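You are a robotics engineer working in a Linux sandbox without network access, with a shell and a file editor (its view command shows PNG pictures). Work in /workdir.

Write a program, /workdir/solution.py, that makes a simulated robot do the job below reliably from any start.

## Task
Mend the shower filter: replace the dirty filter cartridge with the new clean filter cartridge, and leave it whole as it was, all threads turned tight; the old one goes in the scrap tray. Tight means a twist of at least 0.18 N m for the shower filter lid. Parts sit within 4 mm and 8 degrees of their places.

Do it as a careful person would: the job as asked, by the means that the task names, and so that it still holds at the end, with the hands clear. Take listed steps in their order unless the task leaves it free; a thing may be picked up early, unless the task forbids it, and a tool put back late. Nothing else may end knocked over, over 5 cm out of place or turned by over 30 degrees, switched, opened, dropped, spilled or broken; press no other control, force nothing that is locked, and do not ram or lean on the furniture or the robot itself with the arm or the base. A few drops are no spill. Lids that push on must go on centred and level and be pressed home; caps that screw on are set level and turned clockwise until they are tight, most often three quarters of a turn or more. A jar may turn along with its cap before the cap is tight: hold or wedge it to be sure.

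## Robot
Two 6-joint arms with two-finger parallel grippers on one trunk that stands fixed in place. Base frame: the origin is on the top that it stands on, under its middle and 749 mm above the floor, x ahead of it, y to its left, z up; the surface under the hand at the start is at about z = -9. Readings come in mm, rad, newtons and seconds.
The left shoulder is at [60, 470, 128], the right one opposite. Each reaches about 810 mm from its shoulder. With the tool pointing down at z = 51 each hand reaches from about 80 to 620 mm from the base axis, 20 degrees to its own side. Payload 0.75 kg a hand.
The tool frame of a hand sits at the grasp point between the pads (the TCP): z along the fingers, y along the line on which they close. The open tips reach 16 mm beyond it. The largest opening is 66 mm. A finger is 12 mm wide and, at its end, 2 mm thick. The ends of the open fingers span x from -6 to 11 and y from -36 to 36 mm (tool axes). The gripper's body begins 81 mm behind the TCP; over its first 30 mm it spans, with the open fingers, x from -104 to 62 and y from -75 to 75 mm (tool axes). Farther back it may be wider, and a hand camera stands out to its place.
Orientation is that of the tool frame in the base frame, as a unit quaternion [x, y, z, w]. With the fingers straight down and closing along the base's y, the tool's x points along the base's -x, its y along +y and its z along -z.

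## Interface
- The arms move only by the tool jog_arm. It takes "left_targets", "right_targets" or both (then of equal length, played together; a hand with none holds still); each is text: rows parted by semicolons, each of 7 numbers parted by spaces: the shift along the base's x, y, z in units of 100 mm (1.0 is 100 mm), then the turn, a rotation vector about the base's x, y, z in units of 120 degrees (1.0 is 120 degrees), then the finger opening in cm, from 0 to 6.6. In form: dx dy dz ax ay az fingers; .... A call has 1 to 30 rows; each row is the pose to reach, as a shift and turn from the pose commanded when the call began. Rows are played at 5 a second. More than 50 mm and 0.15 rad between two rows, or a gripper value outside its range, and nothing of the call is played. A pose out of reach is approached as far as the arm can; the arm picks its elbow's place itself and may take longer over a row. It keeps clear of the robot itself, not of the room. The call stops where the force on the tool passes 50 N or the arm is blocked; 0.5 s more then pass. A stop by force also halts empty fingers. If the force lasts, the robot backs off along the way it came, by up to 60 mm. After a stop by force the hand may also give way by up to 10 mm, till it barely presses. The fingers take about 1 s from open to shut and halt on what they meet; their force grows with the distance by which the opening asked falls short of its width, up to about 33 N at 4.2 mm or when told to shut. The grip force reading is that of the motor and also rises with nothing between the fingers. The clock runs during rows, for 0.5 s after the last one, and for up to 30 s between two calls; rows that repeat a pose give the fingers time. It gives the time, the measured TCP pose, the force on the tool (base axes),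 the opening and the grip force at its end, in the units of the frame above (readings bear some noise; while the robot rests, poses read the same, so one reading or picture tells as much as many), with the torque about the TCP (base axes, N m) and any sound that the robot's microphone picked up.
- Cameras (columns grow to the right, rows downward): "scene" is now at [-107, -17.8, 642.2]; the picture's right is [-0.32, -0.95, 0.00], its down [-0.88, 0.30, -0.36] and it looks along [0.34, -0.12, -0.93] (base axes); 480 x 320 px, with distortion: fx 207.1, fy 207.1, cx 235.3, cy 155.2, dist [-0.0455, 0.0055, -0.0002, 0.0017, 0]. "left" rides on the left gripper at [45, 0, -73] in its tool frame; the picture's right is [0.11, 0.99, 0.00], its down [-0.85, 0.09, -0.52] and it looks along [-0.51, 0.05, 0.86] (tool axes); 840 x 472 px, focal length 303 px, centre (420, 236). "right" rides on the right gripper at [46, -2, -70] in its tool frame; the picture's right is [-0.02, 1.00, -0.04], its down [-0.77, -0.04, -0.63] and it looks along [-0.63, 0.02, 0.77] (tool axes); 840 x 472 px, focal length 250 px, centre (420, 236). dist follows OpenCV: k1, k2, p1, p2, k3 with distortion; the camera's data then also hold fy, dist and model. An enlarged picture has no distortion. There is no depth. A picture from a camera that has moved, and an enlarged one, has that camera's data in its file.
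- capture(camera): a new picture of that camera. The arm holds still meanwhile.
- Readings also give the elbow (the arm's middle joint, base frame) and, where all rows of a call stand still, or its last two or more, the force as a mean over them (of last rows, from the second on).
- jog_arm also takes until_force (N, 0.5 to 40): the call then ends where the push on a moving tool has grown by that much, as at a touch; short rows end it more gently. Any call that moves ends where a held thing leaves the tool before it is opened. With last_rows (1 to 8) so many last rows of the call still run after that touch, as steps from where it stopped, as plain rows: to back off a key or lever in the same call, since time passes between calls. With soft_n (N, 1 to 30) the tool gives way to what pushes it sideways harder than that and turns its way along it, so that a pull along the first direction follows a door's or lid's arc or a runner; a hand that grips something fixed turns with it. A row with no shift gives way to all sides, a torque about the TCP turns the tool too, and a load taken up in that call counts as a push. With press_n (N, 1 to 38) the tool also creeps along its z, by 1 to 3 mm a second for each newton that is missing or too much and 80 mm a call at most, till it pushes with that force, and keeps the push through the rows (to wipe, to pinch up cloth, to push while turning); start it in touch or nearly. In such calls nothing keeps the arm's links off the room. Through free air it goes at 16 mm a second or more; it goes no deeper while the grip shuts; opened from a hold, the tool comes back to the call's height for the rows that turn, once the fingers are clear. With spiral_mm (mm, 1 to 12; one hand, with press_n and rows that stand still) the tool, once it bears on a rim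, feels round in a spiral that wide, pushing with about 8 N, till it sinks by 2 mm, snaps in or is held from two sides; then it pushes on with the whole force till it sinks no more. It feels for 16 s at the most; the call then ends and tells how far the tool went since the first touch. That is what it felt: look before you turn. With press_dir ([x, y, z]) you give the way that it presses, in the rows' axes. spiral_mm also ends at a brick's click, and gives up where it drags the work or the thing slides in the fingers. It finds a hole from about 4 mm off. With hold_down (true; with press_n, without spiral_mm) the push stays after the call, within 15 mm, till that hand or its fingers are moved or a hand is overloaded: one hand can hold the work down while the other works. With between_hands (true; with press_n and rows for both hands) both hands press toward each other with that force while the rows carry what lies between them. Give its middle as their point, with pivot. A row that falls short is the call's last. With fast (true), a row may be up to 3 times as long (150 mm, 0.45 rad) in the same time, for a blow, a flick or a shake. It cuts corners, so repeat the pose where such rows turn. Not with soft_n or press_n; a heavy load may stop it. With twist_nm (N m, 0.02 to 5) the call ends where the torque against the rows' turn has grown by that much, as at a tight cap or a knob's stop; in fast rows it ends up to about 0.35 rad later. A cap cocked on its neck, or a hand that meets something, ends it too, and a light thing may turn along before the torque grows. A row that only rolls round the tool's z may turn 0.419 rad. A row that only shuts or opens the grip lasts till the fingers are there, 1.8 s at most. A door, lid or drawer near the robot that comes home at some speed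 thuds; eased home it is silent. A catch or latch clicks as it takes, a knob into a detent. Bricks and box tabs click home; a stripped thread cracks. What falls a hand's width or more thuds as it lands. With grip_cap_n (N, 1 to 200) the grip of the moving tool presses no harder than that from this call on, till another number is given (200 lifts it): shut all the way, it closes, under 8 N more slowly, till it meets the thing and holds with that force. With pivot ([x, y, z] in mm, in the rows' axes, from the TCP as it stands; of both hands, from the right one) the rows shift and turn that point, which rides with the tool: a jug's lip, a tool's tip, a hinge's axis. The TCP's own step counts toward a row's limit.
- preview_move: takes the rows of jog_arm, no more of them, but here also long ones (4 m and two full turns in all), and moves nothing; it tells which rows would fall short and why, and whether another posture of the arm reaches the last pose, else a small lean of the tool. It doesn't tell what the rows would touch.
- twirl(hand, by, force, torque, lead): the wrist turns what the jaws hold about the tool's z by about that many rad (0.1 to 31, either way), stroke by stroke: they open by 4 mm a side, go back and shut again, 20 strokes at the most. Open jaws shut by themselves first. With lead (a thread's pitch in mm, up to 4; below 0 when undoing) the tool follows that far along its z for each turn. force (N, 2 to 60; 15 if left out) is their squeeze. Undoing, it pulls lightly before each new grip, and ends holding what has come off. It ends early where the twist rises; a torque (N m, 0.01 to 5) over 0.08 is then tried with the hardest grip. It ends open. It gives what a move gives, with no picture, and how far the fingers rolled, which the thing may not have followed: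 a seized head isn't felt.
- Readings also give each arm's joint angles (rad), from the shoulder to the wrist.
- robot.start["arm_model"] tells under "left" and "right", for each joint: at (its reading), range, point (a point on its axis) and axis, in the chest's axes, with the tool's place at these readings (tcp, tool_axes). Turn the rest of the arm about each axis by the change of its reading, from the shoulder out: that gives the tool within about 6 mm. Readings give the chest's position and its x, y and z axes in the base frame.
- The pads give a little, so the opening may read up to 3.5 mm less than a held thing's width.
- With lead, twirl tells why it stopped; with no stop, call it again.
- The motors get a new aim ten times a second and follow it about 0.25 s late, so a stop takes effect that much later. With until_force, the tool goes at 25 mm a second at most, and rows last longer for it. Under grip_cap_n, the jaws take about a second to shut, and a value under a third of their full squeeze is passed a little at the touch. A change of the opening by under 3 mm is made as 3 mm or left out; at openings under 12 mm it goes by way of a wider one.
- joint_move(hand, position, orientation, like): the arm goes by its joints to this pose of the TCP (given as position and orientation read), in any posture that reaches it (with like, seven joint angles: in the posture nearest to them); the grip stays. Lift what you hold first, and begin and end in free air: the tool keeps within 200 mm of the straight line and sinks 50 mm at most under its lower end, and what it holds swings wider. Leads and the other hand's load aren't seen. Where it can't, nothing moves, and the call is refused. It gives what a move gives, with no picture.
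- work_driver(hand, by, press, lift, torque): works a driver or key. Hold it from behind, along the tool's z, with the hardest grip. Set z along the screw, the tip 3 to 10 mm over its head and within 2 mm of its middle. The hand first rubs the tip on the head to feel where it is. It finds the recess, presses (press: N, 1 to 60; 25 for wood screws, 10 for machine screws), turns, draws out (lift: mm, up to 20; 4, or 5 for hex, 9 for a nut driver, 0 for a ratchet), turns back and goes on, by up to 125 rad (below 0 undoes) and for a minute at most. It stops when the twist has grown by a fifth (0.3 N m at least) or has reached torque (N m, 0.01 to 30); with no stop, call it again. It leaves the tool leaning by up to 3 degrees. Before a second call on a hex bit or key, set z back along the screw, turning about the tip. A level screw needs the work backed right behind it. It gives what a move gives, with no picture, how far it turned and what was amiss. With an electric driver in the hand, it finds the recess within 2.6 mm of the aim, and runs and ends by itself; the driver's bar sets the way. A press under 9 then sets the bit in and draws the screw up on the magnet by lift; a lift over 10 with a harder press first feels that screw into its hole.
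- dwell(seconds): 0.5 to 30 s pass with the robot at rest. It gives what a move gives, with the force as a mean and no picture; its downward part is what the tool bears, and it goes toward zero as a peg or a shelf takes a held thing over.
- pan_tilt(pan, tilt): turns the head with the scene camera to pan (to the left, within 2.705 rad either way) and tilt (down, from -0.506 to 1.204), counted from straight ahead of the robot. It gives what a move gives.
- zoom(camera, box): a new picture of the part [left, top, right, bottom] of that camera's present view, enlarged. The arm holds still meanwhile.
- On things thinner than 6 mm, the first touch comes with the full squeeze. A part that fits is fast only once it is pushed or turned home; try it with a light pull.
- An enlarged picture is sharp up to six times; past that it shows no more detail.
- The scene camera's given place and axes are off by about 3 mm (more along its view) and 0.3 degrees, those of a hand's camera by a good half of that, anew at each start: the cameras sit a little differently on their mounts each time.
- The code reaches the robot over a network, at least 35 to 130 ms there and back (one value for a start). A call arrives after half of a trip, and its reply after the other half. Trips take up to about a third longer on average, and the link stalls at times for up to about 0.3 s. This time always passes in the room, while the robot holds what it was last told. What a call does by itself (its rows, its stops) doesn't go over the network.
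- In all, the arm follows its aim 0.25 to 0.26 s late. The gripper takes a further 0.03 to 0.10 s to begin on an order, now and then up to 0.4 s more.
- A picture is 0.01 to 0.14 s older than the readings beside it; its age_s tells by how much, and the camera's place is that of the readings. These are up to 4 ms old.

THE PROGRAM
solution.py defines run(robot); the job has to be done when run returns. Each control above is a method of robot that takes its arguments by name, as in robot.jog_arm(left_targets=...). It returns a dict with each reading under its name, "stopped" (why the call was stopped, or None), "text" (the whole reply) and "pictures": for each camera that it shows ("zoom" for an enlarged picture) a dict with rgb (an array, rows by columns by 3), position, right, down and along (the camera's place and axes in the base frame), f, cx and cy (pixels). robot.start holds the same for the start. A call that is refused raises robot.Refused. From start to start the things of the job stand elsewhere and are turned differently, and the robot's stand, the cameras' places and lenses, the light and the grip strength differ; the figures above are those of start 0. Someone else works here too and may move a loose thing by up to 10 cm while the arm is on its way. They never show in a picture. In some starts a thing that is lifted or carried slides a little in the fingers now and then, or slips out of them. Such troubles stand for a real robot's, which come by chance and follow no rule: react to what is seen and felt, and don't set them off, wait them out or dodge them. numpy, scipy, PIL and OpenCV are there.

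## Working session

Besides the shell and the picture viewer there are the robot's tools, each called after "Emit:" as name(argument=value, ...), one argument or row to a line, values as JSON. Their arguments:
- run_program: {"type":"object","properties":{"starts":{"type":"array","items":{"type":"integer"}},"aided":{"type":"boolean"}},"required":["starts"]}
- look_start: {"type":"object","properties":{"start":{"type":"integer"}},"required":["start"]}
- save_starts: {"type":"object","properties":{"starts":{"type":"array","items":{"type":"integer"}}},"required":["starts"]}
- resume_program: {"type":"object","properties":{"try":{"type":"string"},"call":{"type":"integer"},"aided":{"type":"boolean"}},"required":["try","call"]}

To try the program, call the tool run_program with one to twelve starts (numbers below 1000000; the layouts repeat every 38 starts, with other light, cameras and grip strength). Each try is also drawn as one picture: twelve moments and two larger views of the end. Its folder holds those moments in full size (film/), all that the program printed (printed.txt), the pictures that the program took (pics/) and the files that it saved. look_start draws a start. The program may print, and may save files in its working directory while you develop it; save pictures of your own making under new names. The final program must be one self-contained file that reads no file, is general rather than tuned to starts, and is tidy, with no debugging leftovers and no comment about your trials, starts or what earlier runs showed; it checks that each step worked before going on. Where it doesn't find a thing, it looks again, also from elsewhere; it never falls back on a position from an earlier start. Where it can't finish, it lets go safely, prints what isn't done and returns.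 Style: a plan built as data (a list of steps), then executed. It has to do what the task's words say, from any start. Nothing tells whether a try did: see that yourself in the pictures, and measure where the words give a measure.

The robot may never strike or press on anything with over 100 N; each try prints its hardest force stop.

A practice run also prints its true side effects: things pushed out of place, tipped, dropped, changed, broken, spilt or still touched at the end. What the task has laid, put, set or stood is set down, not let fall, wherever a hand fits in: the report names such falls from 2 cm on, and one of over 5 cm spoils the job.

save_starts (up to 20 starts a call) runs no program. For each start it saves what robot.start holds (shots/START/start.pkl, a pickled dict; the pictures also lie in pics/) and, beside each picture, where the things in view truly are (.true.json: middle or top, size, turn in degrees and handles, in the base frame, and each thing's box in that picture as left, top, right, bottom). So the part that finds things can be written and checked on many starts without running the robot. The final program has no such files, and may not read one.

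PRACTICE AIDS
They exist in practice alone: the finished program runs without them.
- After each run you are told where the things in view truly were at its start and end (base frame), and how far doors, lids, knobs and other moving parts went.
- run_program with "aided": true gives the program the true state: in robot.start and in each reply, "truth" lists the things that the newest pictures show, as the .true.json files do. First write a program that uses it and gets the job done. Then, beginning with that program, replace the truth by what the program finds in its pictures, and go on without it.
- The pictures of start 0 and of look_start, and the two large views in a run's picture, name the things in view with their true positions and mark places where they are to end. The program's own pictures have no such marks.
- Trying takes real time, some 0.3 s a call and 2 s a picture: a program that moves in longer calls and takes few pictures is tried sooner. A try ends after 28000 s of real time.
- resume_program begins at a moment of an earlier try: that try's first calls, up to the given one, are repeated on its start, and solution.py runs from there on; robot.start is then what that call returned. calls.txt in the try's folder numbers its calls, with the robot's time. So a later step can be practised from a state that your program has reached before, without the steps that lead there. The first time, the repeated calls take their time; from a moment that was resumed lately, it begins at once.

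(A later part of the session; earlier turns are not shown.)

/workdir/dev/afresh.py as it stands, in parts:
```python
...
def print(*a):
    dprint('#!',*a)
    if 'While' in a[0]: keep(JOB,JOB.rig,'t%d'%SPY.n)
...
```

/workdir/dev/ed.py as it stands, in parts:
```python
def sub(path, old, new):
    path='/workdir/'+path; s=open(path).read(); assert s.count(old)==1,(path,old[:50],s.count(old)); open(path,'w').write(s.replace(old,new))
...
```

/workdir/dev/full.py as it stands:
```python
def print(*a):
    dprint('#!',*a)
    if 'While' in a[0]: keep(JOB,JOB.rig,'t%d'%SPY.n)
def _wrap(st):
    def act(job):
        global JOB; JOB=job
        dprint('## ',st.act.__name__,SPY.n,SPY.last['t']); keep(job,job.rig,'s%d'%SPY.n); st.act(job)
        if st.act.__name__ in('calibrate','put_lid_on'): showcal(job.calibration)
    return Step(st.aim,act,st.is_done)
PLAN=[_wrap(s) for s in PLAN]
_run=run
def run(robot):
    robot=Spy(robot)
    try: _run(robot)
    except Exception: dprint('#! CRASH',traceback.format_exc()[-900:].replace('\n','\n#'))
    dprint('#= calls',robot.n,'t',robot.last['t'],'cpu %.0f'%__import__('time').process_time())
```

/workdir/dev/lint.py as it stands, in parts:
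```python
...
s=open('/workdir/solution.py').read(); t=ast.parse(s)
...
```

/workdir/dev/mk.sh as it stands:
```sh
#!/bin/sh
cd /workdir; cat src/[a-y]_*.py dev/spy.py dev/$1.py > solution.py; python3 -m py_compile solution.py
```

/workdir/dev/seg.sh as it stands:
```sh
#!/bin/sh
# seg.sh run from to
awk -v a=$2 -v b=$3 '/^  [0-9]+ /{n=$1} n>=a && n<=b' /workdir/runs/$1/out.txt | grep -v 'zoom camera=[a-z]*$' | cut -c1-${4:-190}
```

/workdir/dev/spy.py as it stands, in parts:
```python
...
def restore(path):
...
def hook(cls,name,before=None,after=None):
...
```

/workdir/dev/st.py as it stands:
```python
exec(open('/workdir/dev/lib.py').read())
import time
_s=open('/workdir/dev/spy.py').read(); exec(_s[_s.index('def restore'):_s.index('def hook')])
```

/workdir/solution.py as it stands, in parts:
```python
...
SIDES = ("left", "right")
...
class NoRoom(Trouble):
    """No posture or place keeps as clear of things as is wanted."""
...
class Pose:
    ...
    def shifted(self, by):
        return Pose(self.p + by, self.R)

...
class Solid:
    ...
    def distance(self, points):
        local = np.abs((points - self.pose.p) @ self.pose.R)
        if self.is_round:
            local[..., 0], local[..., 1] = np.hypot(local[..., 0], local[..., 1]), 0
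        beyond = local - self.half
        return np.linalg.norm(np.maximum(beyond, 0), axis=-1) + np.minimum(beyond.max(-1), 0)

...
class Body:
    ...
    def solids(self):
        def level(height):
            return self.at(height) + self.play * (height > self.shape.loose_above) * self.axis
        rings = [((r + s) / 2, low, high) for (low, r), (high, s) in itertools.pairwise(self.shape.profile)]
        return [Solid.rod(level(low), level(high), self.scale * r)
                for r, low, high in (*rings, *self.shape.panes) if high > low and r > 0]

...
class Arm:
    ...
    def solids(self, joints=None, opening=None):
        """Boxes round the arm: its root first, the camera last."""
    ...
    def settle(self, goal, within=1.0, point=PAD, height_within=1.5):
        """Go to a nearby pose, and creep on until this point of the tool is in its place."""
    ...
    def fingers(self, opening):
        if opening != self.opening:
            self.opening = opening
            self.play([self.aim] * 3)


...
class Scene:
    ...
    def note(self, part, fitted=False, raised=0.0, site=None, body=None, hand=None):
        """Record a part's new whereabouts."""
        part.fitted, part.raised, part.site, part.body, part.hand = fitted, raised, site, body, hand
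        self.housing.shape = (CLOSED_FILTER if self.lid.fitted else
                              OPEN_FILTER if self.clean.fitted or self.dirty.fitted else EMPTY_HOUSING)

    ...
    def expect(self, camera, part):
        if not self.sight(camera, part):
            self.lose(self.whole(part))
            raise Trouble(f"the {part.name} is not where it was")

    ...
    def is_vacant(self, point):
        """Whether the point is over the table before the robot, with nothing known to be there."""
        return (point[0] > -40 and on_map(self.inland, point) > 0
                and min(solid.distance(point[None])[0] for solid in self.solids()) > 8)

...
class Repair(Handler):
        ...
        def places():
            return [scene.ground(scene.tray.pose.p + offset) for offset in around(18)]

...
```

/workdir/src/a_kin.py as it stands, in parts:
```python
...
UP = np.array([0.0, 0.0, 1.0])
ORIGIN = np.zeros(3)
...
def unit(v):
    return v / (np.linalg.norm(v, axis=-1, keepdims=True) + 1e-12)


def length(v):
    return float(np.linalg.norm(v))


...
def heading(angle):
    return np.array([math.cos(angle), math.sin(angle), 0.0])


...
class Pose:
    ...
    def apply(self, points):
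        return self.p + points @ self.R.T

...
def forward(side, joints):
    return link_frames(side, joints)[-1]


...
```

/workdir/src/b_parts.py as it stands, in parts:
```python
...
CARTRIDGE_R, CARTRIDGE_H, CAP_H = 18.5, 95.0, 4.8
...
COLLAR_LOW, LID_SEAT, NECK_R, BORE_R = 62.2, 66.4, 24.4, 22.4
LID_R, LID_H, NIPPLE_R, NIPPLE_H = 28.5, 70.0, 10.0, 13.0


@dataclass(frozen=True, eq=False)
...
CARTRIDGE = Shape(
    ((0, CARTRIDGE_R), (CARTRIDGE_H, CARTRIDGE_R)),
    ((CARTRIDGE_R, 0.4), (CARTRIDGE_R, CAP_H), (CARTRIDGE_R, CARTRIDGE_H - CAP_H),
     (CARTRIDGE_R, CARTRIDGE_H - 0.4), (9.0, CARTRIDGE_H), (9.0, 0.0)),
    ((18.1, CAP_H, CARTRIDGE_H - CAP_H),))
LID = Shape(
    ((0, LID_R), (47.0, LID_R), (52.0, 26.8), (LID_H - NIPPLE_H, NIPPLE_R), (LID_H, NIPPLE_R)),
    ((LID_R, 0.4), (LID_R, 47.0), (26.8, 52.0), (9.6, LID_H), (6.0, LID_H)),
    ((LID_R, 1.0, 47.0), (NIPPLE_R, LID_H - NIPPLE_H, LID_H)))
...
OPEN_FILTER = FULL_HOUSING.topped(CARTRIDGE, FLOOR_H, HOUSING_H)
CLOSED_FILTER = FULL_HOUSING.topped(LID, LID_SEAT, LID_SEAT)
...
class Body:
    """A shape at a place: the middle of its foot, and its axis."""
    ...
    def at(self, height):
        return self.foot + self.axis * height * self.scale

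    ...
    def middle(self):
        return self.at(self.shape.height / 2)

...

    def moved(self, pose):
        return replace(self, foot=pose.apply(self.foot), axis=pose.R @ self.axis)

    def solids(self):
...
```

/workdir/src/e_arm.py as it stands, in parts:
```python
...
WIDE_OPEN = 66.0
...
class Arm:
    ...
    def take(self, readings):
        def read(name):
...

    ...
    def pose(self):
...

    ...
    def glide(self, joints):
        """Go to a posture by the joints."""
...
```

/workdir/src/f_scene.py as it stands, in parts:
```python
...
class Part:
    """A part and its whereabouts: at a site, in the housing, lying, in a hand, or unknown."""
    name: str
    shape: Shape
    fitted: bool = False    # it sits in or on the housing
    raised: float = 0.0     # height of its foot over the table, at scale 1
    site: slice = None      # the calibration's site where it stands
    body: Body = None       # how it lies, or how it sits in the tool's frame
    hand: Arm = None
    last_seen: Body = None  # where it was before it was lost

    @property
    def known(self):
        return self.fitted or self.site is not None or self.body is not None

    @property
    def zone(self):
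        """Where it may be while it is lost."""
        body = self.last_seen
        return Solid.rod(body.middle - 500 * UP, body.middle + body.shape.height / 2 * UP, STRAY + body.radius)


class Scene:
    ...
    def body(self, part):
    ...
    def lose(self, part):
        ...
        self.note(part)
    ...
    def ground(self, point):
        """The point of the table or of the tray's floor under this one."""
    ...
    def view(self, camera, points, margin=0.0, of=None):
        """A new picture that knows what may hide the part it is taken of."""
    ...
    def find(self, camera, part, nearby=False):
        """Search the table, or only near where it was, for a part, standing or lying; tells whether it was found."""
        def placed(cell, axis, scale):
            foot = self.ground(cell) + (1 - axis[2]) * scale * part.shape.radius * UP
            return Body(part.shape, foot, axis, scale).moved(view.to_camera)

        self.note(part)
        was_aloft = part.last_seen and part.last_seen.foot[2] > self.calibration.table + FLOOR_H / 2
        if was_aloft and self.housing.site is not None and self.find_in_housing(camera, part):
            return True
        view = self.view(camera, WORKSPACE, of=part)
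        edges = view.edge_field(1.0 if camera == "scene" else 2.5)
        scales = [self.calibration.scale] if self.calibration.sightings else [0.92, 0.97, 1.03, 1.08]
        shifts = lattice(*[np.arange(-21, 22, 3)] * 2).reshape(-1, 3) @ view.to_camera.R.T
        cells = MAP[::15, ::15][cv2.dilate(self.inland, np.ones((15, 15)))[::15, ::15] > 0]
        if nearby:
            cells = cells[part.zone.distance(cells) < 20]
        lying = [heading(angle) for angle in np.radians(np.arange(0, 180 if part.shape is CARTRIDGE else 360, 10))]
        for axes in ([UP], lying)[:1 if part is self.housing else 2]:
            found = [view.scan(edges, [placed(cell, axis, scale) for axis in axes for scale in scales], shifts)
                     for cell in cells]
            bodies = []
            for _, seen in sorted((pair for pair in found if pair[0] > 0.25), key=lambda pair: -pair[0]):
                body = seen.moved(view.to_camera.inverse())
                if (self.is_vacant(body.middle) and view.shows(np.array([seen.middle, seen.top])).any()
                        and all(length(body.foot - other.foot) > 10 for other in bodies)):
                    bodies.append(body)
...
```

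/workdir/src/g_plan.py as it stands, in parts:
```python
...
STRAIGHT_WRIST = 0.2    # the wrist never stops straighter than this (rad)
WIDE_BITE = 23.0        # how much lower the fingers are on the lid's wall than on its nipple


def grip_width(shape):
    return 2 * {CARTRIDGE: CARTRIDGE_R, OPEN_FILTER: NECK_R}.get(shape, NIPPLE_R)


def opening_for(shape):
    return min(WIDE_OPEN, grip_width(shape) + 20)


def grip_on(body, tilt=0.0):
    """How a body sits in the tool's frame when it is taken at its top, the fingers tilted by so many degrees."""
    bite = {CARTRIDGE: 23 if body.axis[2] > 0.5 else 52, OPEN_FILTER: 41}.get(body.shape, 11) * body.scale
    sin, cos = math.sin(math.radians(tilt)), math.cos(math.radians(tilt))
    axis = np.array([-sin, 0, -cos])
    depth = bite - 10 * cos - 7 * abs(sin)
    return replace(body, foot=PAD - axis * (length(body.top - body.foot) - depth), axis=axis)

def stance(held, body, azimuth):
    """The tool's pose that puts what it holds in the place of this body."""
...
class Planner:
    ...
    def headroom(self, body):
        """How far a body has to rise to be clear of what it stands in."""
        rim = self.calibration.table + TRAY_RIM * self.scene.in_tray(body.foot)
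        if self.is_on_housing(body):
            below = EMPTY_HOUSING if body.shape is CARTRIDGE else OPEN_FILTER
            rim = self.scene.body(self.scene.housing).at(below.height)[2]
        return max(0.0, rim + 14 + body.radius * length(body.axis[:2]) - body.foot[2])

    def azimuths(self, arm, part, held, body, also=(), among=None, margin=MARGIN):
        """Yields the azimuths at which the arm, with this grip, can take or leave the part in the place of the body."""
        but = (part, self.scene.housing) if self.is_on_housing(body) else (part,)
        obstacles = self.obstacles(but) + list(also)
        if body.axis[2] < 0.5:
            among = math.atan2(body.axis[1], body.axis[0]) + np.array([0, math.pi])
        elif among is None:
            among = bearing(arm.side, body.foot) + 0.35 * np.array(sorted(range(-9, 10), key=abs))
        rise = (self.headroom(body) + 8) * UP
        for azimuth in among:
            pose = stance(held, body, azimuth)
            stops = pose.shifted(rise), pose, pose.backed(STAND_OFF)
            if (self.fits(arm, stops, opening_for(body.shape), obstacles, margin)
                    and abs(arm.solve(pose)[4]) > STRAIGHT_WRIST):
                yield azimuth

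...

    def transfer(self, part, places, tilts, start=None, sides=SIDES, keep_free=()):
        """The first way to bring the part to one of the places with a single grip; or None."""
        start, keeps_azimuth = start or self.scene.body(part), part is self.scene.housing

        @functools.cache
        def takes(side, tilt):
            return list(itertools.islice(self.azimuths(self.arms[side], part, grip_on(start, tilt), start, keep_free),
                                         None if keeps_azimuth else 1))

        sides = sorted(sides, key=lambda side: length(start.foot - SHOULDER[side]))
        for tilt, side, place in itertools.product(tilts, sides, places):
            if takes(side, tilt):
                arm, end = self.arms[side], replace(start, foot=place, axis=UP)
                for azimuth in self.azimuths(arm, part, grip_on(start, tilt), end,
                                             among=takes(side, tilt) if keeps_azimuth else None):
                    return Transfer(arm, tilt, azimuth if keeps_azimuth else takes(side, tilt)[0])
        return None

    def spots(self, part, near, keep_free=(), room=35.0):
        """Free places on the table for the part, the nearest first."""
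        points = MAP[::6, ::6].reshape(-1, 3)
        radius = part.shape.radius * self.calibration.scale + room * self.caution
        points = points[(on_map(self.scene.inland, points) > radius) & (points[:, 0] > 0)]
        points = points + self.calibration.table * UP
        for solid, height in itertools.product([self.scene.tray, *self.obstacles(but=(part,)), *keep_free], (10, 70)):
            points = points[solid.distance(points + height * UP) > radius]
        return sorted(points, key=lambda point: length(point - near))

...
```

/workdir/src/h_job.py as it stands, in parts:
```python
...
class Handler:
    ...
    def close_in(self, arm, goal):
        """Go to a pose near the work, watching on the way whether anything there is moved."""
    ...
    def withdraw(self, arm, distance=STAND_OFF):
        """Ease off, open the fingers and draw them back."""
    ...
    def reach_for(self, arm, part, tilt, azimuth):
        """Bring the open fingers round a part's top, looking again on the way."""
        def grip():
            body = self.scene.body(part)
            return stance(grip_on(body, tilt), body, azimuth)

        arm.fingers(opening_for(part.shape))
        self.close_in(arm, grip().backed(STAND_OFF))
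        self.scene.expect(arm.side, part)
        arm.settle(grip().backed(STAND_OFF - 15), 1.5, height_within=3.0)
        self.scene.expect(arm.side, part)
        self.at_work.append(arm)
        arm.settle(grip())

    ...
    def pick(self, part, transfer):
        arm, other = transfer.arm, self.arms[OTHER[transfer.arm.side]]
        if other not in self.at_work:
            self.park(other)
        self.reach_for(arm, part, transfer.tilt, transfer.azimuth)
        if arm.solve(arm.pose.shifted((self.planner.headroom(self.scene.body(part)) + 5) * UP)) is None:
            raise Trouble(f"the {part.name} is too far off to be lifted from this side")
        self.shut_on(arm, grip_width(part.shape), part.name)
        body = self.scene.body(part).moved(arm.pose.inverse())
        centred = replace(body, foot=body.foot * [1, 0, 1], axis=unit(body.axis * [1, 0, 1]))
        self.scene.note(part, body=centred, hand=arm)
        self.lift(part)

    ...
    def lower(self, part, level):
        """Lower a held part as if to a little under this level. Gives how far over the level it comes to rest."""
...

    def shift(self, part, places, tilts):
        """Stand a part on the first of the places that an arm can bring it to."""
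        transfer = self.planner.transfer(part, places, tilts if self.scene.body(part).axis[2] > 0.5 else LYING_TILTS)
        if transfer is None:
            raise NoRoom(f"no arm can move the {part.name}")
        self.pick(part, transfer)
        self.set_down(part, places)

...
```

View /workdir/dev/v.png

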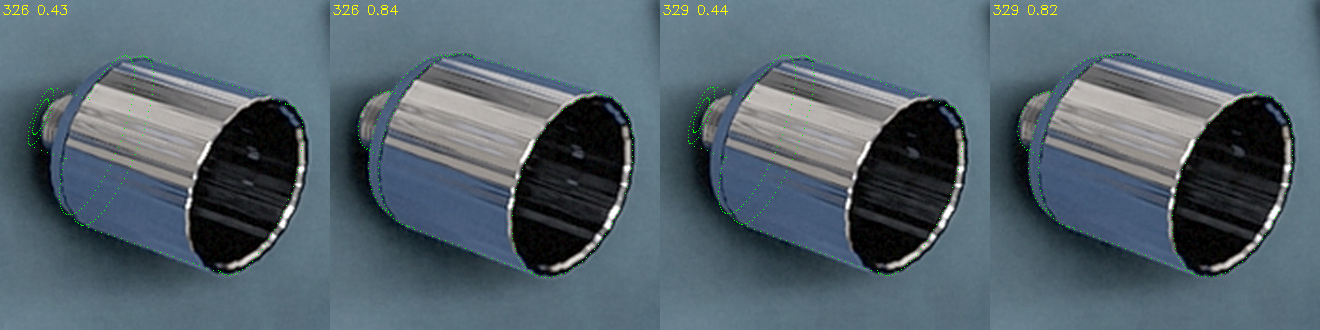

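```bash
cd /workdir && cat dev/ed.py && python3 - <<'E'
exec(open('dev/ed.py').read())
sub('src/b_parts.py','''LID_R, LID_H, NIPPLE_R, NIPPLE_H = 28.5, 70.0, 10.0, 13.0
''','''LID_R, LID_H, NIPPLE_R, NIPPLE_H = 28.5, 70.0, 10.0, 13.0
LID_LEAN = 0.9      # the slope of a fallen lid that rests on its shoulder and nipple
''')
sub('src/b_parts.py','''    def moved(self, pose):
        return replace(self, foot=pose.apply(self.foot), axis=pose.R @ self.axis)
''','''    @property
    def lowest(self):
        return min(self.at(h)[2] - r * self.scale * length(self.axis[:2]) for h, r in self.shape.profile)

    def moved(self, pose):
        return replace(self, foot=pose.apply(self.foot), axis=pose.R @ self.axis)

    def resting_on(self, point):
        return replace(self, foot=self.foot + point - np.r_[self.middle[:2], self.lowest])
''')
sub('src/f_scene.py','''for a part, standing or lying; tells whether it was found."""
        def placed(cell, axis, scale):
            foot = self.ground(cell) + (1 - axis[2]) * scale * part.shape.radius * UP
            return Body(part.shape, foot, axis, scale).moved(view.to_camera)
''','''for a part, standing or not; tells whether it was found."""
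        def placed(cell, axis, scale):
            return Body(part.shape, ORIGIN, axis, scale).resting_on(self.ground(cell)).moved(view.to_camera)
''')
sub('src/f_scene.py','''        lying = [heading(angle) for angle in np.radians(np.arange(0, 180 if part.shape is CARTRIDGE else 360, 10))]
        for axes in ([UP], lying)''','''        fallen = [heading(angle) for angle in np.radians(np.arange(0, 360 if part is self.lid else 180, 10))]
        fallen += [unit(axis - LID_LEAN * UP) for axis in fallen if part is self.lid]
        for axes in ([UP], fallen)''')
sub('src/g_plan.py','''def grip_width(shape):
    return 2 * {CARTRIDGE: CARTRIDGE_R, OPEN_FILTER: NECK_R}.get(shape, NIPPLE_R)


def opening_for(shape):
    return min(WIDE_OPEN, grip_width(shape) + 20)


def grip_on(body, tilt=0.0):
    """How a body sits in the tool's frame when it is taken at its top, the fingers tilted by so many degrees."""
    bite = {CARTRIDGE: 23 if body.axis[2] > 0.5 else 52, OPEN_FILTER: 41}.get(body.shape, 11) * body.scale
    sin, cos = math.sin(math.radians(tilt)), math.cos(math.radians(tilt))
    axis = np.array([-sin, 0, -cos])
    depth = bite - 10 * cos - 7 * abs(sin)
''','''def grip_width(shape, crosswise=False):
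    return 2 * (shape.radius if crosswise else {CARTRIDGE: CARTRIDGE_R, OPEN_FILTER: NECK_R}.get(shape, NIPPLE_R))


def opening_for(shape, crosswise=False):
    return min(WIDE_OPEN, grip_width(shape, crosswise) + 20)


def grip_on(body, tilt=0.0):
    """How a body sits in the tool's frame when it is taken at its top, the fingers tilted by so many degrees.
    Tilted past a right angle, they take it crosswise, at its middle."""
    sin, cos = math.sin(math.radians(tilt)), math.cos(math.radians(tilt))
    bites = {CARTRIDGE: 23 if body.axis[2] > 0.5 else 52, LID: 11 if cos > 0 else 44, CLOSED_FILTER: 11}
    axis = np.array([-sin, 0, -cos])
    depth = bites.get(body.shape, 41) * body.scale - 10 * cos - 7 * abs(sin)
''')
sub('src/g_plan.py','''        return max(0.0, rim + 14 + body.radius * length(body.axis[:2]) - body.foot[2])''','''        return max(0.0, rim + 14 - body.lowest)''')
sub('src/g_plan.py','''opening_for(body.shape), obstacles, margin)''','''opening_for(body.shape, held.axis[2] > 0), obstacles, margin)''')
E
grep -n "EMPTY_HOUSING" src/*.py; grep -n "TILTS" src/*.py
```

```text
def sub(path, old, new):
    path='/workdir/'+path; s=open(path).read(); assert s.count(old)==1,(path,old[:50],s.count(old)); open(path,'w').write(s.replace(old,new))
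def cut(path, a, b, new):
    path='/workdir/'+path; s=open(path).read(); i=s.index(a); j=s.index(b,i) if b else len(s); open(path,'w').write(s[:i]+new+s[j:])
src/b_parts.py:47:EMPTY_HOUSING = Shape(
src/b_parts.py:55:    tuple((h, max(r, CARTRIDGE_R)) for h, r in EMPTY_HOUSING.profile),
src/b_parts.py:56:    EMPTY_HOUSING.circles + ((CARTRIDGE_R, FLOOR_H + 0.2),),
src/b_parts.py:57:    EMPTY_HOUSING.walls + ((18.1, FLOOR_H + CAP_H, COLLAR_LOW),),
src/b_parts.py:58:    EMPTY_HOUSING.panes)
src/f_scene.py:84:                              OPEN_FILTER if self.clean.fitted or self.dirty.fitted else EMPTY_HOUSING)
src/f_scene.py:317:        if self.lid.fitted or part.shape is CARTRIDGE and self.housing.shape is not EMPTY_HOUSING:
src/g_plan.py:213:            below = EMPTY_HOUSING if body.shape is CARTRIDGE else OPEN_FILTER
src/h_job.py:3:TILTS = (0, 15, 30, 45)                     # of the fingers against a standing part, in degrees
src/h_job.py:4:LYING_TILTS = (-50, -60, -40, -70, 60, 70)
src/h_job.py:181:        transfer = self.planner.transfer(part, places, tilts if self.scene.body(part).axis[2] > 0.5 else LYING_TILTS)
src/h_job.py:196:            self.shift(part, list(itertools.islice(spots, 25)), TILTS)
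src/i_repair.py:32:                return self.shift(part, planner.spots(part, scene.body(part).foot, self.holder_room(hold))[:40], TILTS)
src/i_repair.py:246:        self.pick(scene.dirty, self.make_ready(scene.dirty, places(), TILTS))
src/i_repair.py:255:        self.pick(part, self.make_ready(part, seats(), TILTS))
```

```bash
cd /workdir && python3 - <<'E'
exec(open('dev/ed.py').read())
sub('src/h_job.py','''TILTS = (0, 15, 30, 45)                     # of the fingers against a standing part, in degrees
LYING_TILTS = (-50, -60, -40, -70, 60, 70)


''','')
sub('src/g_plan.py','''than on its nipple

''','''than on its nipple
TILTS = (0, 15, 30, 45)                             # of the fingers against a standing part, in degrees
LYING_TILTS = (-50, -60, -40, -70, 60, 70)          # to stand a lying part up
CROSSWISE_TILTS = (95, -95, 110, -110, 130, -130)   # to lay a fallen part elsewhere

''')
sub('src/g_plan.py','''start=None, sides=SIDES, keep_free=()):''','''start=None, sides=SIDES, keep_free=(), axis=UP):''')
sub('src/g_plan.py','''replace(start, foot=place, axis=UP)
                for azimuth''','''replace(start, foot=place, axis=axis)
                for azimuth''')
sub('src/g_plan.py','''    def spots(self, part, near,''','''    def handier_lie(self, part, places):
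        """A way for a fallen part to lie from which it can be stood on one of the places, and the transfer there."""
        for place, angle in itertools.product(places[::3], np.radians(np.arange(0, 360, 30))):
            lie, *near = (replace(self.scene.body(part), axis=heading(angle + skew)).resting_on(place)
                          for skew in (0, -0.2, 0.2))
            transfer = self.transfer(part, [lie.foot], CROSSWISE_TILTS, axis=lie.axis)
            if transfer and all(self.transfer(part, places, LYING_TILTS, start) for start in (lie, *near)):
                return lie, transfer
        raise NoRoom(f"no arm can take the {part.name} as it lies")

    def spots(self, part, near,''')
sub('src/h_job.py','''        arm.fingers(opening_for(part.shape))
''','''        arm.fingers(opening_for(part.shape, tilt in CROSSWISE_TILTS))
''')
sub('src/h_job.py','''grip_width(part.shape), part.name)''','''grip_width(part.shape, transfer.tilt in CROSSWISE_TILTS), part.name)''')
sub('src/h_job.py','''    def shift(self, part, places, tilts):
        """Stand a part on the first of the places that an arm can bring it to."""
        transfer = self.planner.transfer(part, places, tilts if self.scene.body(part).axis[2] > 0.5 else LYING_TILTS)
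''','''    def lay(self, part, lie, transfer):
        """Take a fallen part crosswise, and lay it on its side in the place of this body."""
        arm = transfer.arm
        azimuth = next(self.planner.azimuths(arm, part, grip_on(lie, transfer.tilt), lie))
        self.pick(part, transfer)
        laid = stance(part.body, lie, azimuth)
        self.close_in(arm, laid.shifted(20 * UP))
        arm.settle(laid.shifted(8 * UP), 1.5, height_within=3.0)
        self.lower(part, lie.foot[2])
        self.scene.note(part, body=self.scene.body(part))
        self.withdraw(arm)
        self.scene.expect(arm.side, part)

    def shift(self, part, places, tilts):
        """Stand a part on the first of the places that an arm can bring it to."""
        if self.scene.body(part).axis[2] < 0.5:
            tilts = LYING_TILTS
            if self.planner.transfer(part, places, tilts) is None:
                self.lay(part, *self.planner.handier_lie(part, places))
        transfer = self.planner.transfer(part, places, tilts)
''')
E
cat src/*.py > solution.py; python3 dev/lint.py; head -8 src/h_job.py
cat > dev/t6.py <<'E'
exec(open('/workdir/dev/st.py').read())
from multiprocessing import Pool
J=restore(sys.argv[1]); S,P=J.scene,J.planner; part=getattr(S,sys.argv[2]); lean=float(sys.argv[3])
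print(S.body(S.housing).foot,S.tray.pose.p,S.calibration.scale)
def f(p):
    p=S.ground(np.array(p,float)); S.note(part)
    if not S.is_vacant(p+28*UP) or min(s.distance(p[None]+20*UP)[0] for s in S.solids()+[S.tray])<30: return '   . '
    n=m=0
    for a in np.radians(np.arange(0,360,45)):
        S.note(part,body=Body(part.shape,ORIGIN,unit(heading(a)-lean*UP),S.calibration.scale).resting_on(p))
        spots=P.spots(part,(p+S.body(S.housing).foot)/2)[:50:2]
        if P.transfer(part,spots,LYING_TILTS) is not None: n+=1
        else:
            try: P.handier_lie(part,spots); m+=1
            except NoRoom: pass
    return '%2d+%d '%(n,m)
ys=range(300,-301,-60)
with Pool(2) as pool:
    for x in (330,260,190,120,50):
        print('%4d'%x,*pool.map(f,[(x,y,0) for y in ys]))
E
time python3 dev/t6.py runs/059_start2009/s230.pkl lid 0; time python3 dev/t6.py runs/059_start2009/s230.pkl lid 0.9;  time python3 dev/t6.py runs/059_start2009/s193.pkl clean 0
```

```text
2225 lines
# ----------------------------------------------------------------- handling

class Handler:
    """Moves the arms about, and parts from place to place."""

    def __init__(self, robot):
        self.rig = Rig(robot)
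        self.arms, self.calibration = self.rig.arms, self.rig.calibration
[143.71  54.27 -10.22] [  44.   -174.     11.34] 1.0736892575457992
 330  6+2   6+2     .     .     .     .     .     .     .     .     . 
 260  7+1   7+1   7+1   6+2   5+3   6+2   7+1   8+0     .     .     . 
 190  6+2   7+1   5+3   5+3     .   5+3   5+3   7+1   5+3   7+1   5+3 
 120  4+4   6+2   4+3   3+3     .     .   2+3     .     .     .   2+3 
  50  3+4   2+4   2+6   1+4     .     .     .     .     .     .   1+0 
[143.71  54.27 -10.22] [  44.   -174.     11.34] 1.0736892575457992
 330  0+8   0+8     .     .     .     .     .     .     .     .     . 
 260  0+8   0+8   0+8   0+8   0+8   0+8   0+8   0+8     .     .     . 
 190  0+5   0+8   0+8   0+5     .   0+5   0+8   0+8   0+8   0+8   0+5 
 120  0+4   0+6   0+8   0+4     .     .   0+4     .     .     .   0+4 
  50  0+4   0+5   0+8   0+5     .     .     .     .     .     .   0+2 
[144.51  58.1  -10.35] [  44.   -174.     11.34] 1.0751001651860341
 330  7+1   8+0     .     .     .     .     .     .     .     .     . 
 260  7+1   6+2   4+4   4+4   5+3   8+0   8+0   8+0     .     .     . 
 190  5+3   5+3     .     .     .   3+3   8+0   8+0   7+1   7+1   5+3 
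 120  4+4   6+2   2+2   1+1     .   0+1   2+2     .     .     .   2+3 
  50  3+3   4+4   4+4   3+4     .     .     .     .     .     .   0+0 
real	0m42.279s
user	1m12.749s
sys	0m0.146s

real	1m20.987s
user	2m19.531s
sys	0m0.077s

real	1m26.027s
user	2m21.422s
sys	0m0.085s
```

```bash
cd /workdir && python3 - <<'E'
exec(open('dev/ed.py').read())
sub('src/g_plan.py','''TILTS = (0, 15, 30, 45)                             # of the fingers against a standing part, in degrees
LYING_TILTS = (-50, -60, -40, -70, 60, 70)          # to stand a lying part up
CROSSWISE_TILTS = (95, -95, 110, -110, 130, -130)   # to lay a fallen part elsewhere
''','''TILTS = (0, 15, 30, 45)                     # of the fingers against a standing part, in degrees
LYING_TILTS = (-50, -60, -40, -70, 60, 70)  # to stand a lying part up
CROSSWISE_TILTS = (95, -95, 110, -110, 130, -130, 145, -145)    # to lay a fallen part elsewhere
''')
E
time python3 dev/t6.py runs/059_start2009/s230.pkl lid 0.9; sh dev/mk.sh full
```

```text
[143.71  54.27 -10.22] [  44.   -174.     11.34] 1.0736892575457992
 330  0+8   0+8     .     .     .     .     .     .     .     .     . 
 260  0+8   0+8   0+8   0+8   0+8   0+8   0+8   0+8     .     .     . 
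 190  0+7   0+8   0+8   0+6     .   0+6   0+8   0+8   0+8   0+8   0+5 
 120  0+4   0+7   0+8   0+4     .     .   0+6     .     .     .   0+4 
  50  0+4   0+7   0+8   0+8     .     .     .     .     .     .   0+2 
real	1m36.680s
user	2m37.173s
sys	0m0.083s
```

Emit:
run_program(
  starts=[2022],
  aided=true,
)

```text
start 2022: the program ran to its end; ended at 456 s after 386 calls; force stops 0; side effects: none; picture: runs/061_start2022/film.png
truly, at the start (base frame, mm): shower filter housing middle [199.0, -115.0, 31.0], turned -141.0 degrees; clean filter cartridge middle [107.0, -126.0, 39.0], turned -108.0 degrees; shower filter lid middle [199.0, -115.0, 90.0], turned 30.0 degrees; dirty filter cartridge middle [199.0, -115.0, 52.0], turned -141.0 degrees; scrap tray top [48.0, 158.0, -2.0], turned -90.0 degrees; leaflet middle [422.0, -152.0, 122.0], turned -87.0 degrees
truly, at the end (base frame, mm): shower filter housing middle [193.0, -118.0, 31.0], turned -148.0 degrees; clean filter cartridge middle [193.0, -118.0, 52.0], turned -131.0 degrees; shower filter lid middle [193.0, -118.0, 89.0], turned 107.0 degrees; dirty filter cartridge middle [47.0, 166.0, 43.0], turned -75.0 degrees; scrap tray top [48.0, 158.0, -2.0], turned -90.0 degrees; leaflet middle [422.0, -152.0, 122.0], turned -87.0 degrees
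```

```bash
cd /workdir && grep '^## ' runs/061_start2022/out.txt; N=$(grep '^##  put_lid_on' runs/061_start2022/out.txt | head -1 | awk '{print $3}'); cat dev/full.py > dev/res.py; cat >> dev/res.py <<E
_R=Repair
def _new(robot):
    globals()['Repair']=_R
    J=restore('/workdir/runs/061_start2022/s$N.pkl'); J.rig.robot=robot
    for a in J.arms.values():
        a.take(robot.start); a.aim=forward(a.side,a.joints); a.opening=round(a.width) if a.width>8 else 0.0
        a.glide(a.joints+0.02)
    J.scene.lose(J.scene.lid)
    return J
Repair=_new
hook(Handler,'lay',before=lambda J,p,l,t:f'# lay {p.name} from {J.scene.body(p).middle} {J.scene.body(p).axis} to {l.middle} {l.axis} tilt {t.tilt}')
hook(Scene,'likeness',after=lambda r,S,c,p,b:f' likeness {r:.2f} {b.middle} {b.axis}')
E
sh dev/mk.sh res
```

```text
##  survey 0 0.0
##  calibrate 16 3.4
##  take_lid_off 68 72.2
##  scrap_dirty_cartridge 170 193.8
##  fit_clean_cartridge 202 235.2
##  put_lid_on 238 275.3
##  tighten_lid 284 333.2
##  inspect 376 442.5
```

Emit:
resume_program(
  try="060_start2022",
  call=284,
  aided=true,
)

```text
start 2022: the program ran to its end; ended at 665 s after 236 calls; force stops 0; side effects: none; picture: runs/062_start2022/film.png
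truly, at the start (base frame, mm): shower filter housing middle [199.0, -115.0, 31.0], turned -141.0 degrees; clean filter cartridge middle [107.0, -126.0, 39.0], turned -108.0 degrees; shower filter lid middle [199.0, -115.0, 90.0], turned 30.0 degrees; dirty filter cartridge middle [199.0, -115.0, 52.0], turned -141.0 degrees; scrap tray top [48.0, 158.0, -2.0], turned -90.0 degrees; leaflet middle [422.0, -152.0, 122.0], turned -87.0 degrees
truly, at the end (base frame, mm): shower filter housing middle [194.0, -120.0, 31.0], turned -150.0 degrees; clean filter cartridge middle [195.0, -120.0, 52.0], turned -134.0 degrees; shower filter lid middle [194.0, -120.0, 89.0], turned -43.0 degrees; dirty filter cartridge middle [46.0, 163.0, 43.0], turned -75.0 degrees; scrap tray top [48.0, 158.0, -2.0], turned -90.0 degrees; leaflet middle [422.0, -152.0, 122.0], turned -87.0 degrees
```

```bash
cd /workdir && sh dev/seg.sh 062_start2022 0 110 170 | grep -v 'join hand' | grep -v 'review ok' | head -120
```

```text
 likeness 0.00 [ 216.  -144.    19.5] [ 0.1 -0.7 -0.7]
 likeness 0.00 [ 264.  -126.    16.8] [ 1.  -0.2 -0. ]
# find scene lid False
 likeness 0.00 [  9.  192.   26.9] [-0.  0.  1.]
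 likeness 0.00 [  99.  -273.    22.9] [-0.  0.  1.]
 likeness 0.85 [ 108.  -282.    19.5] [ 0.6  0.5 -0.7]
 likeness 0.00 [ 75.  201.   23.5] [ 0.5  0.6 -0.7]
 likeness 0.00 [ 78.  111.   23.5] [ 0.7 -0.3 -0.7]
 likeness 0.00 [ 216.  -144.    19.5] [ 0.1 -0.7 -0.7]
 likeness 0.00 [ 84.  210.   19.5] [ 0.5  0.6 -0.7]
# find scene lid True err [ 0.   1.  -3.5]
##  put_lid_on 14 361.2
# lay lid from [ 108.  -282.    19.5] [ 0.6  0.5 -0.7] to [ 150.  -210.    16.8] [-0.9  0.5  0. ] tilt 95
# pick lid right tilt 95
  15 jog_ R n3 d(0.0 0.0 0.0) r0 > (290.7 -391.1 311.6) q0.01 F(1 -1 3) T0.10 w66.0
 sight right lid True q0.62 pl0.0~1.5 su[] err [-1.   0.9 -3.9]
  21 jog_ R n4 d(-7.7 -5.7 -12.8) r3 > (124.2 -269.3 49.3) q0.23 F(1 1 3) T-0.06 w66.0
 sight right lid True q0.65 pl0.0~1.5 su[] err [-0.8  1.1 -4.3]
  23 jog_ R n6 d(-13.4 -11.6 -24.7) r2 > (111.7 -279.5 23.4) q0.20 F(2 1 4) T0.02 w66.0
  24 jog_ R n3 d(0.0 0.0 0.0) r0 > (111.4 -279.5 23.3) q0.20 F(3 2 3) T0.02 w50.8 | lid 108,-283,23 y141 t132
  25 jog_ R n4 d(4.8 5.1 19.2) r2 > (111.9 -280.4 38.1) q0.21 F(-1 -1 -8) T0.01 w50.8 | lid 108,-284,37 y141 t132
 grip lid q0.67 top[-30.9  -0.4   7.2] ax[-57.2  -0.2] err [-0.8  0.8 -3.1]
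  31 zoom camera=scene | lid 115,-305,47 y-169 t110
  34 jog_ R n3 d(-5.4 -4.3 -15.7) r1 > (148.2 -208.1 33.6) q-1.47 F(1 1 4) T0.00 w50.8 | lid 151,-211,29 y-120 t90
  35 jog_ R n5 d(0.9 -0.1 -14.0) r0 > (148.7 -206.7 25.3) q-1.47 F(-1 -4 21) T-0.02 w50.8 | lid 151,-210,20 y-120 t90
# lower lid -0.3 err [-1.2  1.9 -3.4]
  36 jog_ R n2 d(2.2 4.4 9.8) r1 > (148.8 -206.6 25.4) q-1.47 F(0 3 -1) T-0.05 w50.8 | lid 151,-209,20 y-120 t90
  37 jog_ R n3 d(0.0 0.0 0.0) r0 > (149.1 -206.7 25.4) q-1.47 F(1 4 -2) T-0.03 w65.8 | lid 151,-210,21 y-120 t90
  38 jog_ R n7 d(5.4 -0.4 49.9) r1 > (150.4 -209.6 70.9) q-1.46 F(-0 -1 -5) T0.04 w65.8
 sight right lid True q0.60 pl0.0~1.5 su[] err [-1.1  1.9 -4.5]
# pick lid right tilt -50
  40 jog_ R n3 d(0.0 0.0 0.0) r0 > (151.9 -210.2 71.4) q-1.46 F(-1 -0 -5) T-0.02 w39.8
 sight right lid True q0.77 pl0.0~1.5 su[] err [-0.1  0.7 -3.6]
  51 jog_ R n4 d(13.1 -6.5 -10.9) r1 > (102.8 -179.0 51.1) q2.52 F(0 2 4) T0.03 w39.8
 sight right lid True q0.75 pl0.0~1.5 su[] err [ 0.1  0.6 -3.7]
  53 jog_ R n6 d(16.4 -9.5 -23.7) r0 > (119.2 -188.3 26.7) q2.54 F(-1 1 3) T0.01 w39.8
  54 jog_ R n3 d(0.0 0.0 0.0) r0 > (119.6 -188.4 26.7) q2.54 F(-1 1 2) T-0.05 w17.0 | lid 152,-210,20 y-120 t89
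  55 jog_ R n4 d(-2.4 5.7 20.4) r1 > (119.3 -189.2 38.5) q2.51 F(0 -2 -6) T0.03 w17.0 | lid 151,-211,32 y-120 t89
 grip lid q0.68 top[1.2 0.1 6.3] ax[43.7  0.2] err [ 0.3  0.9 -3.5]
  59 zoom camera=scene | lid 151,-212,79 y-121 t89
  61 zoom camera=scene | lid 133,-266,53 y-117 t42
  63 zoom camera=scene | lid 148,-210,86 y-112 t7
  65 zoom camera=scene | lid 148,-209,41 y-113 t7
  66 zoom camera=right | lid 147,-209,41 y-113 t7
 grip lid q0.60 top[-0.4  0.4  8.2] ax[38.3  0.1] err [-0.9  1.6 -5.1]
  67 jog_ R n3 d(0.5 -0.6 0.6) r8 > (155.1 -212.6 70.7) q0.68 F(6 6 -3) T0.05 w17.0 | lid 151,-211,36 y-112 t1
  68 jog_ R n5 d(0.5 0.2 -17.5) r1 > (155.3 -212.4 61.1) q0.66 F(1 -3 14) T-0.07 w17.0 | lid 151,-211,27 y-113 t0
# lower lid -1.9 err [-0.9  2.1 -5.9]
 grip lid q0.67 top[ 0.  -0.3  7.4] ax[37.6  0.7] err [-1.3  1.1 -5. ]
  70 jog_ R n2 d(2.3 1.8 7.4) r1 > (155.3 -212.4 61.1) q0.66 F(0 0 -1) T-0.03 w17.0
  71 jog_ R n3 d(0.0 0.0 0.0) r0 > (155.3 -212.4 61.1) q0.66 F(0 0 -1) T-0.02 w40.0
  72 jog_ R n7 d(33.0 -5.6 37.3) r1 > (184.8 -219.3 93.8) q0.68 F(-1 -0 -6) T-0.03 w40.0
 sight right lid True q0.72 pl0.0~1.5 su[2.0] err [-0.5  1.5 -4. ]
# hold left range 5.4
 sight left filter True q0.74 pl0.2~0.2 su[2.2] err [-1.3  3.5 -4.6]
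  87 jog_ L n7 d(-6.5 -8.9 -25.9) r1 > (181.9 -70.1 46.5) q0.06 F(-0 7 5) T-0.01 w66.0
 sight left filter True q0.67 pl-0.3~0.2 su[0.8] err [-1.4  3.8 -4.1]
  89 jog_ L n8 d(12.3 -37.0 -8.2) r0 > (190.4 -108.5 39.5) q0.06 F(-1 10 3) T-0.03 w66.0
  90 jog_ L n3 d(0.0 0.0 0.0) r0 > (190.7 -108.7 38.7) q0.05 F(-3 7 4) T0.04 w48.4 | housi 195,-116,31 y-143 t0 | clean 195,-116,52 y-126 t0
  91 jog_ L n2 d(-1.1 -0.7 -2.4) r0 > (191.1 -109.4 38.3) q0.05 F(-2 8 5) T-0.06 w48.2 | housi 196,-117,31 y-143 t0 | clean 196,-117,52 y-126 t0
  92 capt camera=left
 sight left filter True q0.69 pl-0.6~0.3 su[0.9] err [-1.8  4.1 -4. ]
 sight right filter True q0.74 pl-0.2~0.4 su[1.1] err [-1.1  2.4 -3.6]
# pick lid right tilt 0
 sight right lid True q0.71 pl0.0~1.5 su[0.5] err [-0.6  1.7 -3.1]
  102 jog_ R n4 d(1.0 -0.4 -19.3) r1 > (152.3 -205.3 96.1) q-0.00 F(-1 2 4) T-0.09 w40.0
 sight right lid True q0.72 pl0.0~1.5 su[0.3] err [-0.6  1.7 -3.3]
  104 jog_ R n7 d(1.7 -1.1 -30.7) r0 > (151.9 -206.2 64.8) q-0.00 F(1 2 4) T-0.04 w40.0
  105 jog_ R n3 d(0.0 0.0 0.0) r0 > (151.8 -205.5 64.7) q-0.00 F(1 1 3) T0.11 w17.0
  106 jog_ R n4 d(0.7 5.9 22.1) r2 > (151.4 -207.1 76.7) q-0.00 F(-1 -1 -6) T-0.04 w17.0 | lid 150,-213,39 y-113 t1
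 grip lid q0.60 top[ 3.2 -0.   5.2] ax[-0.2 -0. ] err [-0.4  1.9 -3.1]
  109 zoom camera=scene | lid 144,-209,46 y-113 t1
```

View /workdir/runs/062_start2022/film.png

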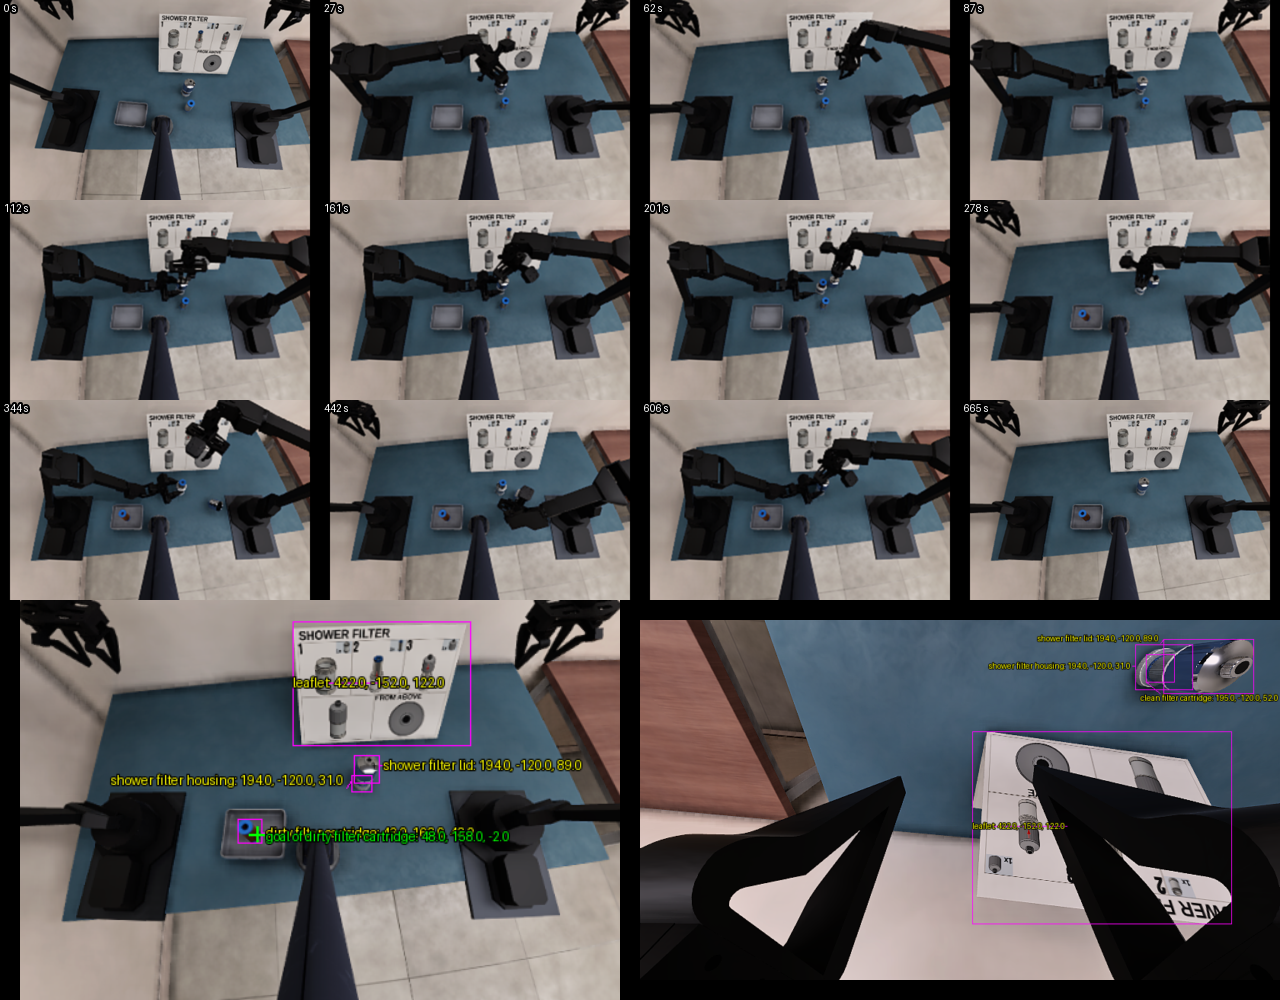

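```bash
cd /workdir && cat >> dev/spy.py <<'E'
hook(Handler,'lay',before=lambda J,p,l,t:f'#! LAY {p.name} from {J.scene.body(p).middle} {J.scene.body(p).axis} to {l.middle} {l.axis} tilt {t.tilt}')
hook(Scene,'likeness',after=lambda r,S,c,p,b:f' likeness {r:.2f} {b.middle} {b.axis}')
E
sh dev/mk.sh drop
```

```text
(no output)
```

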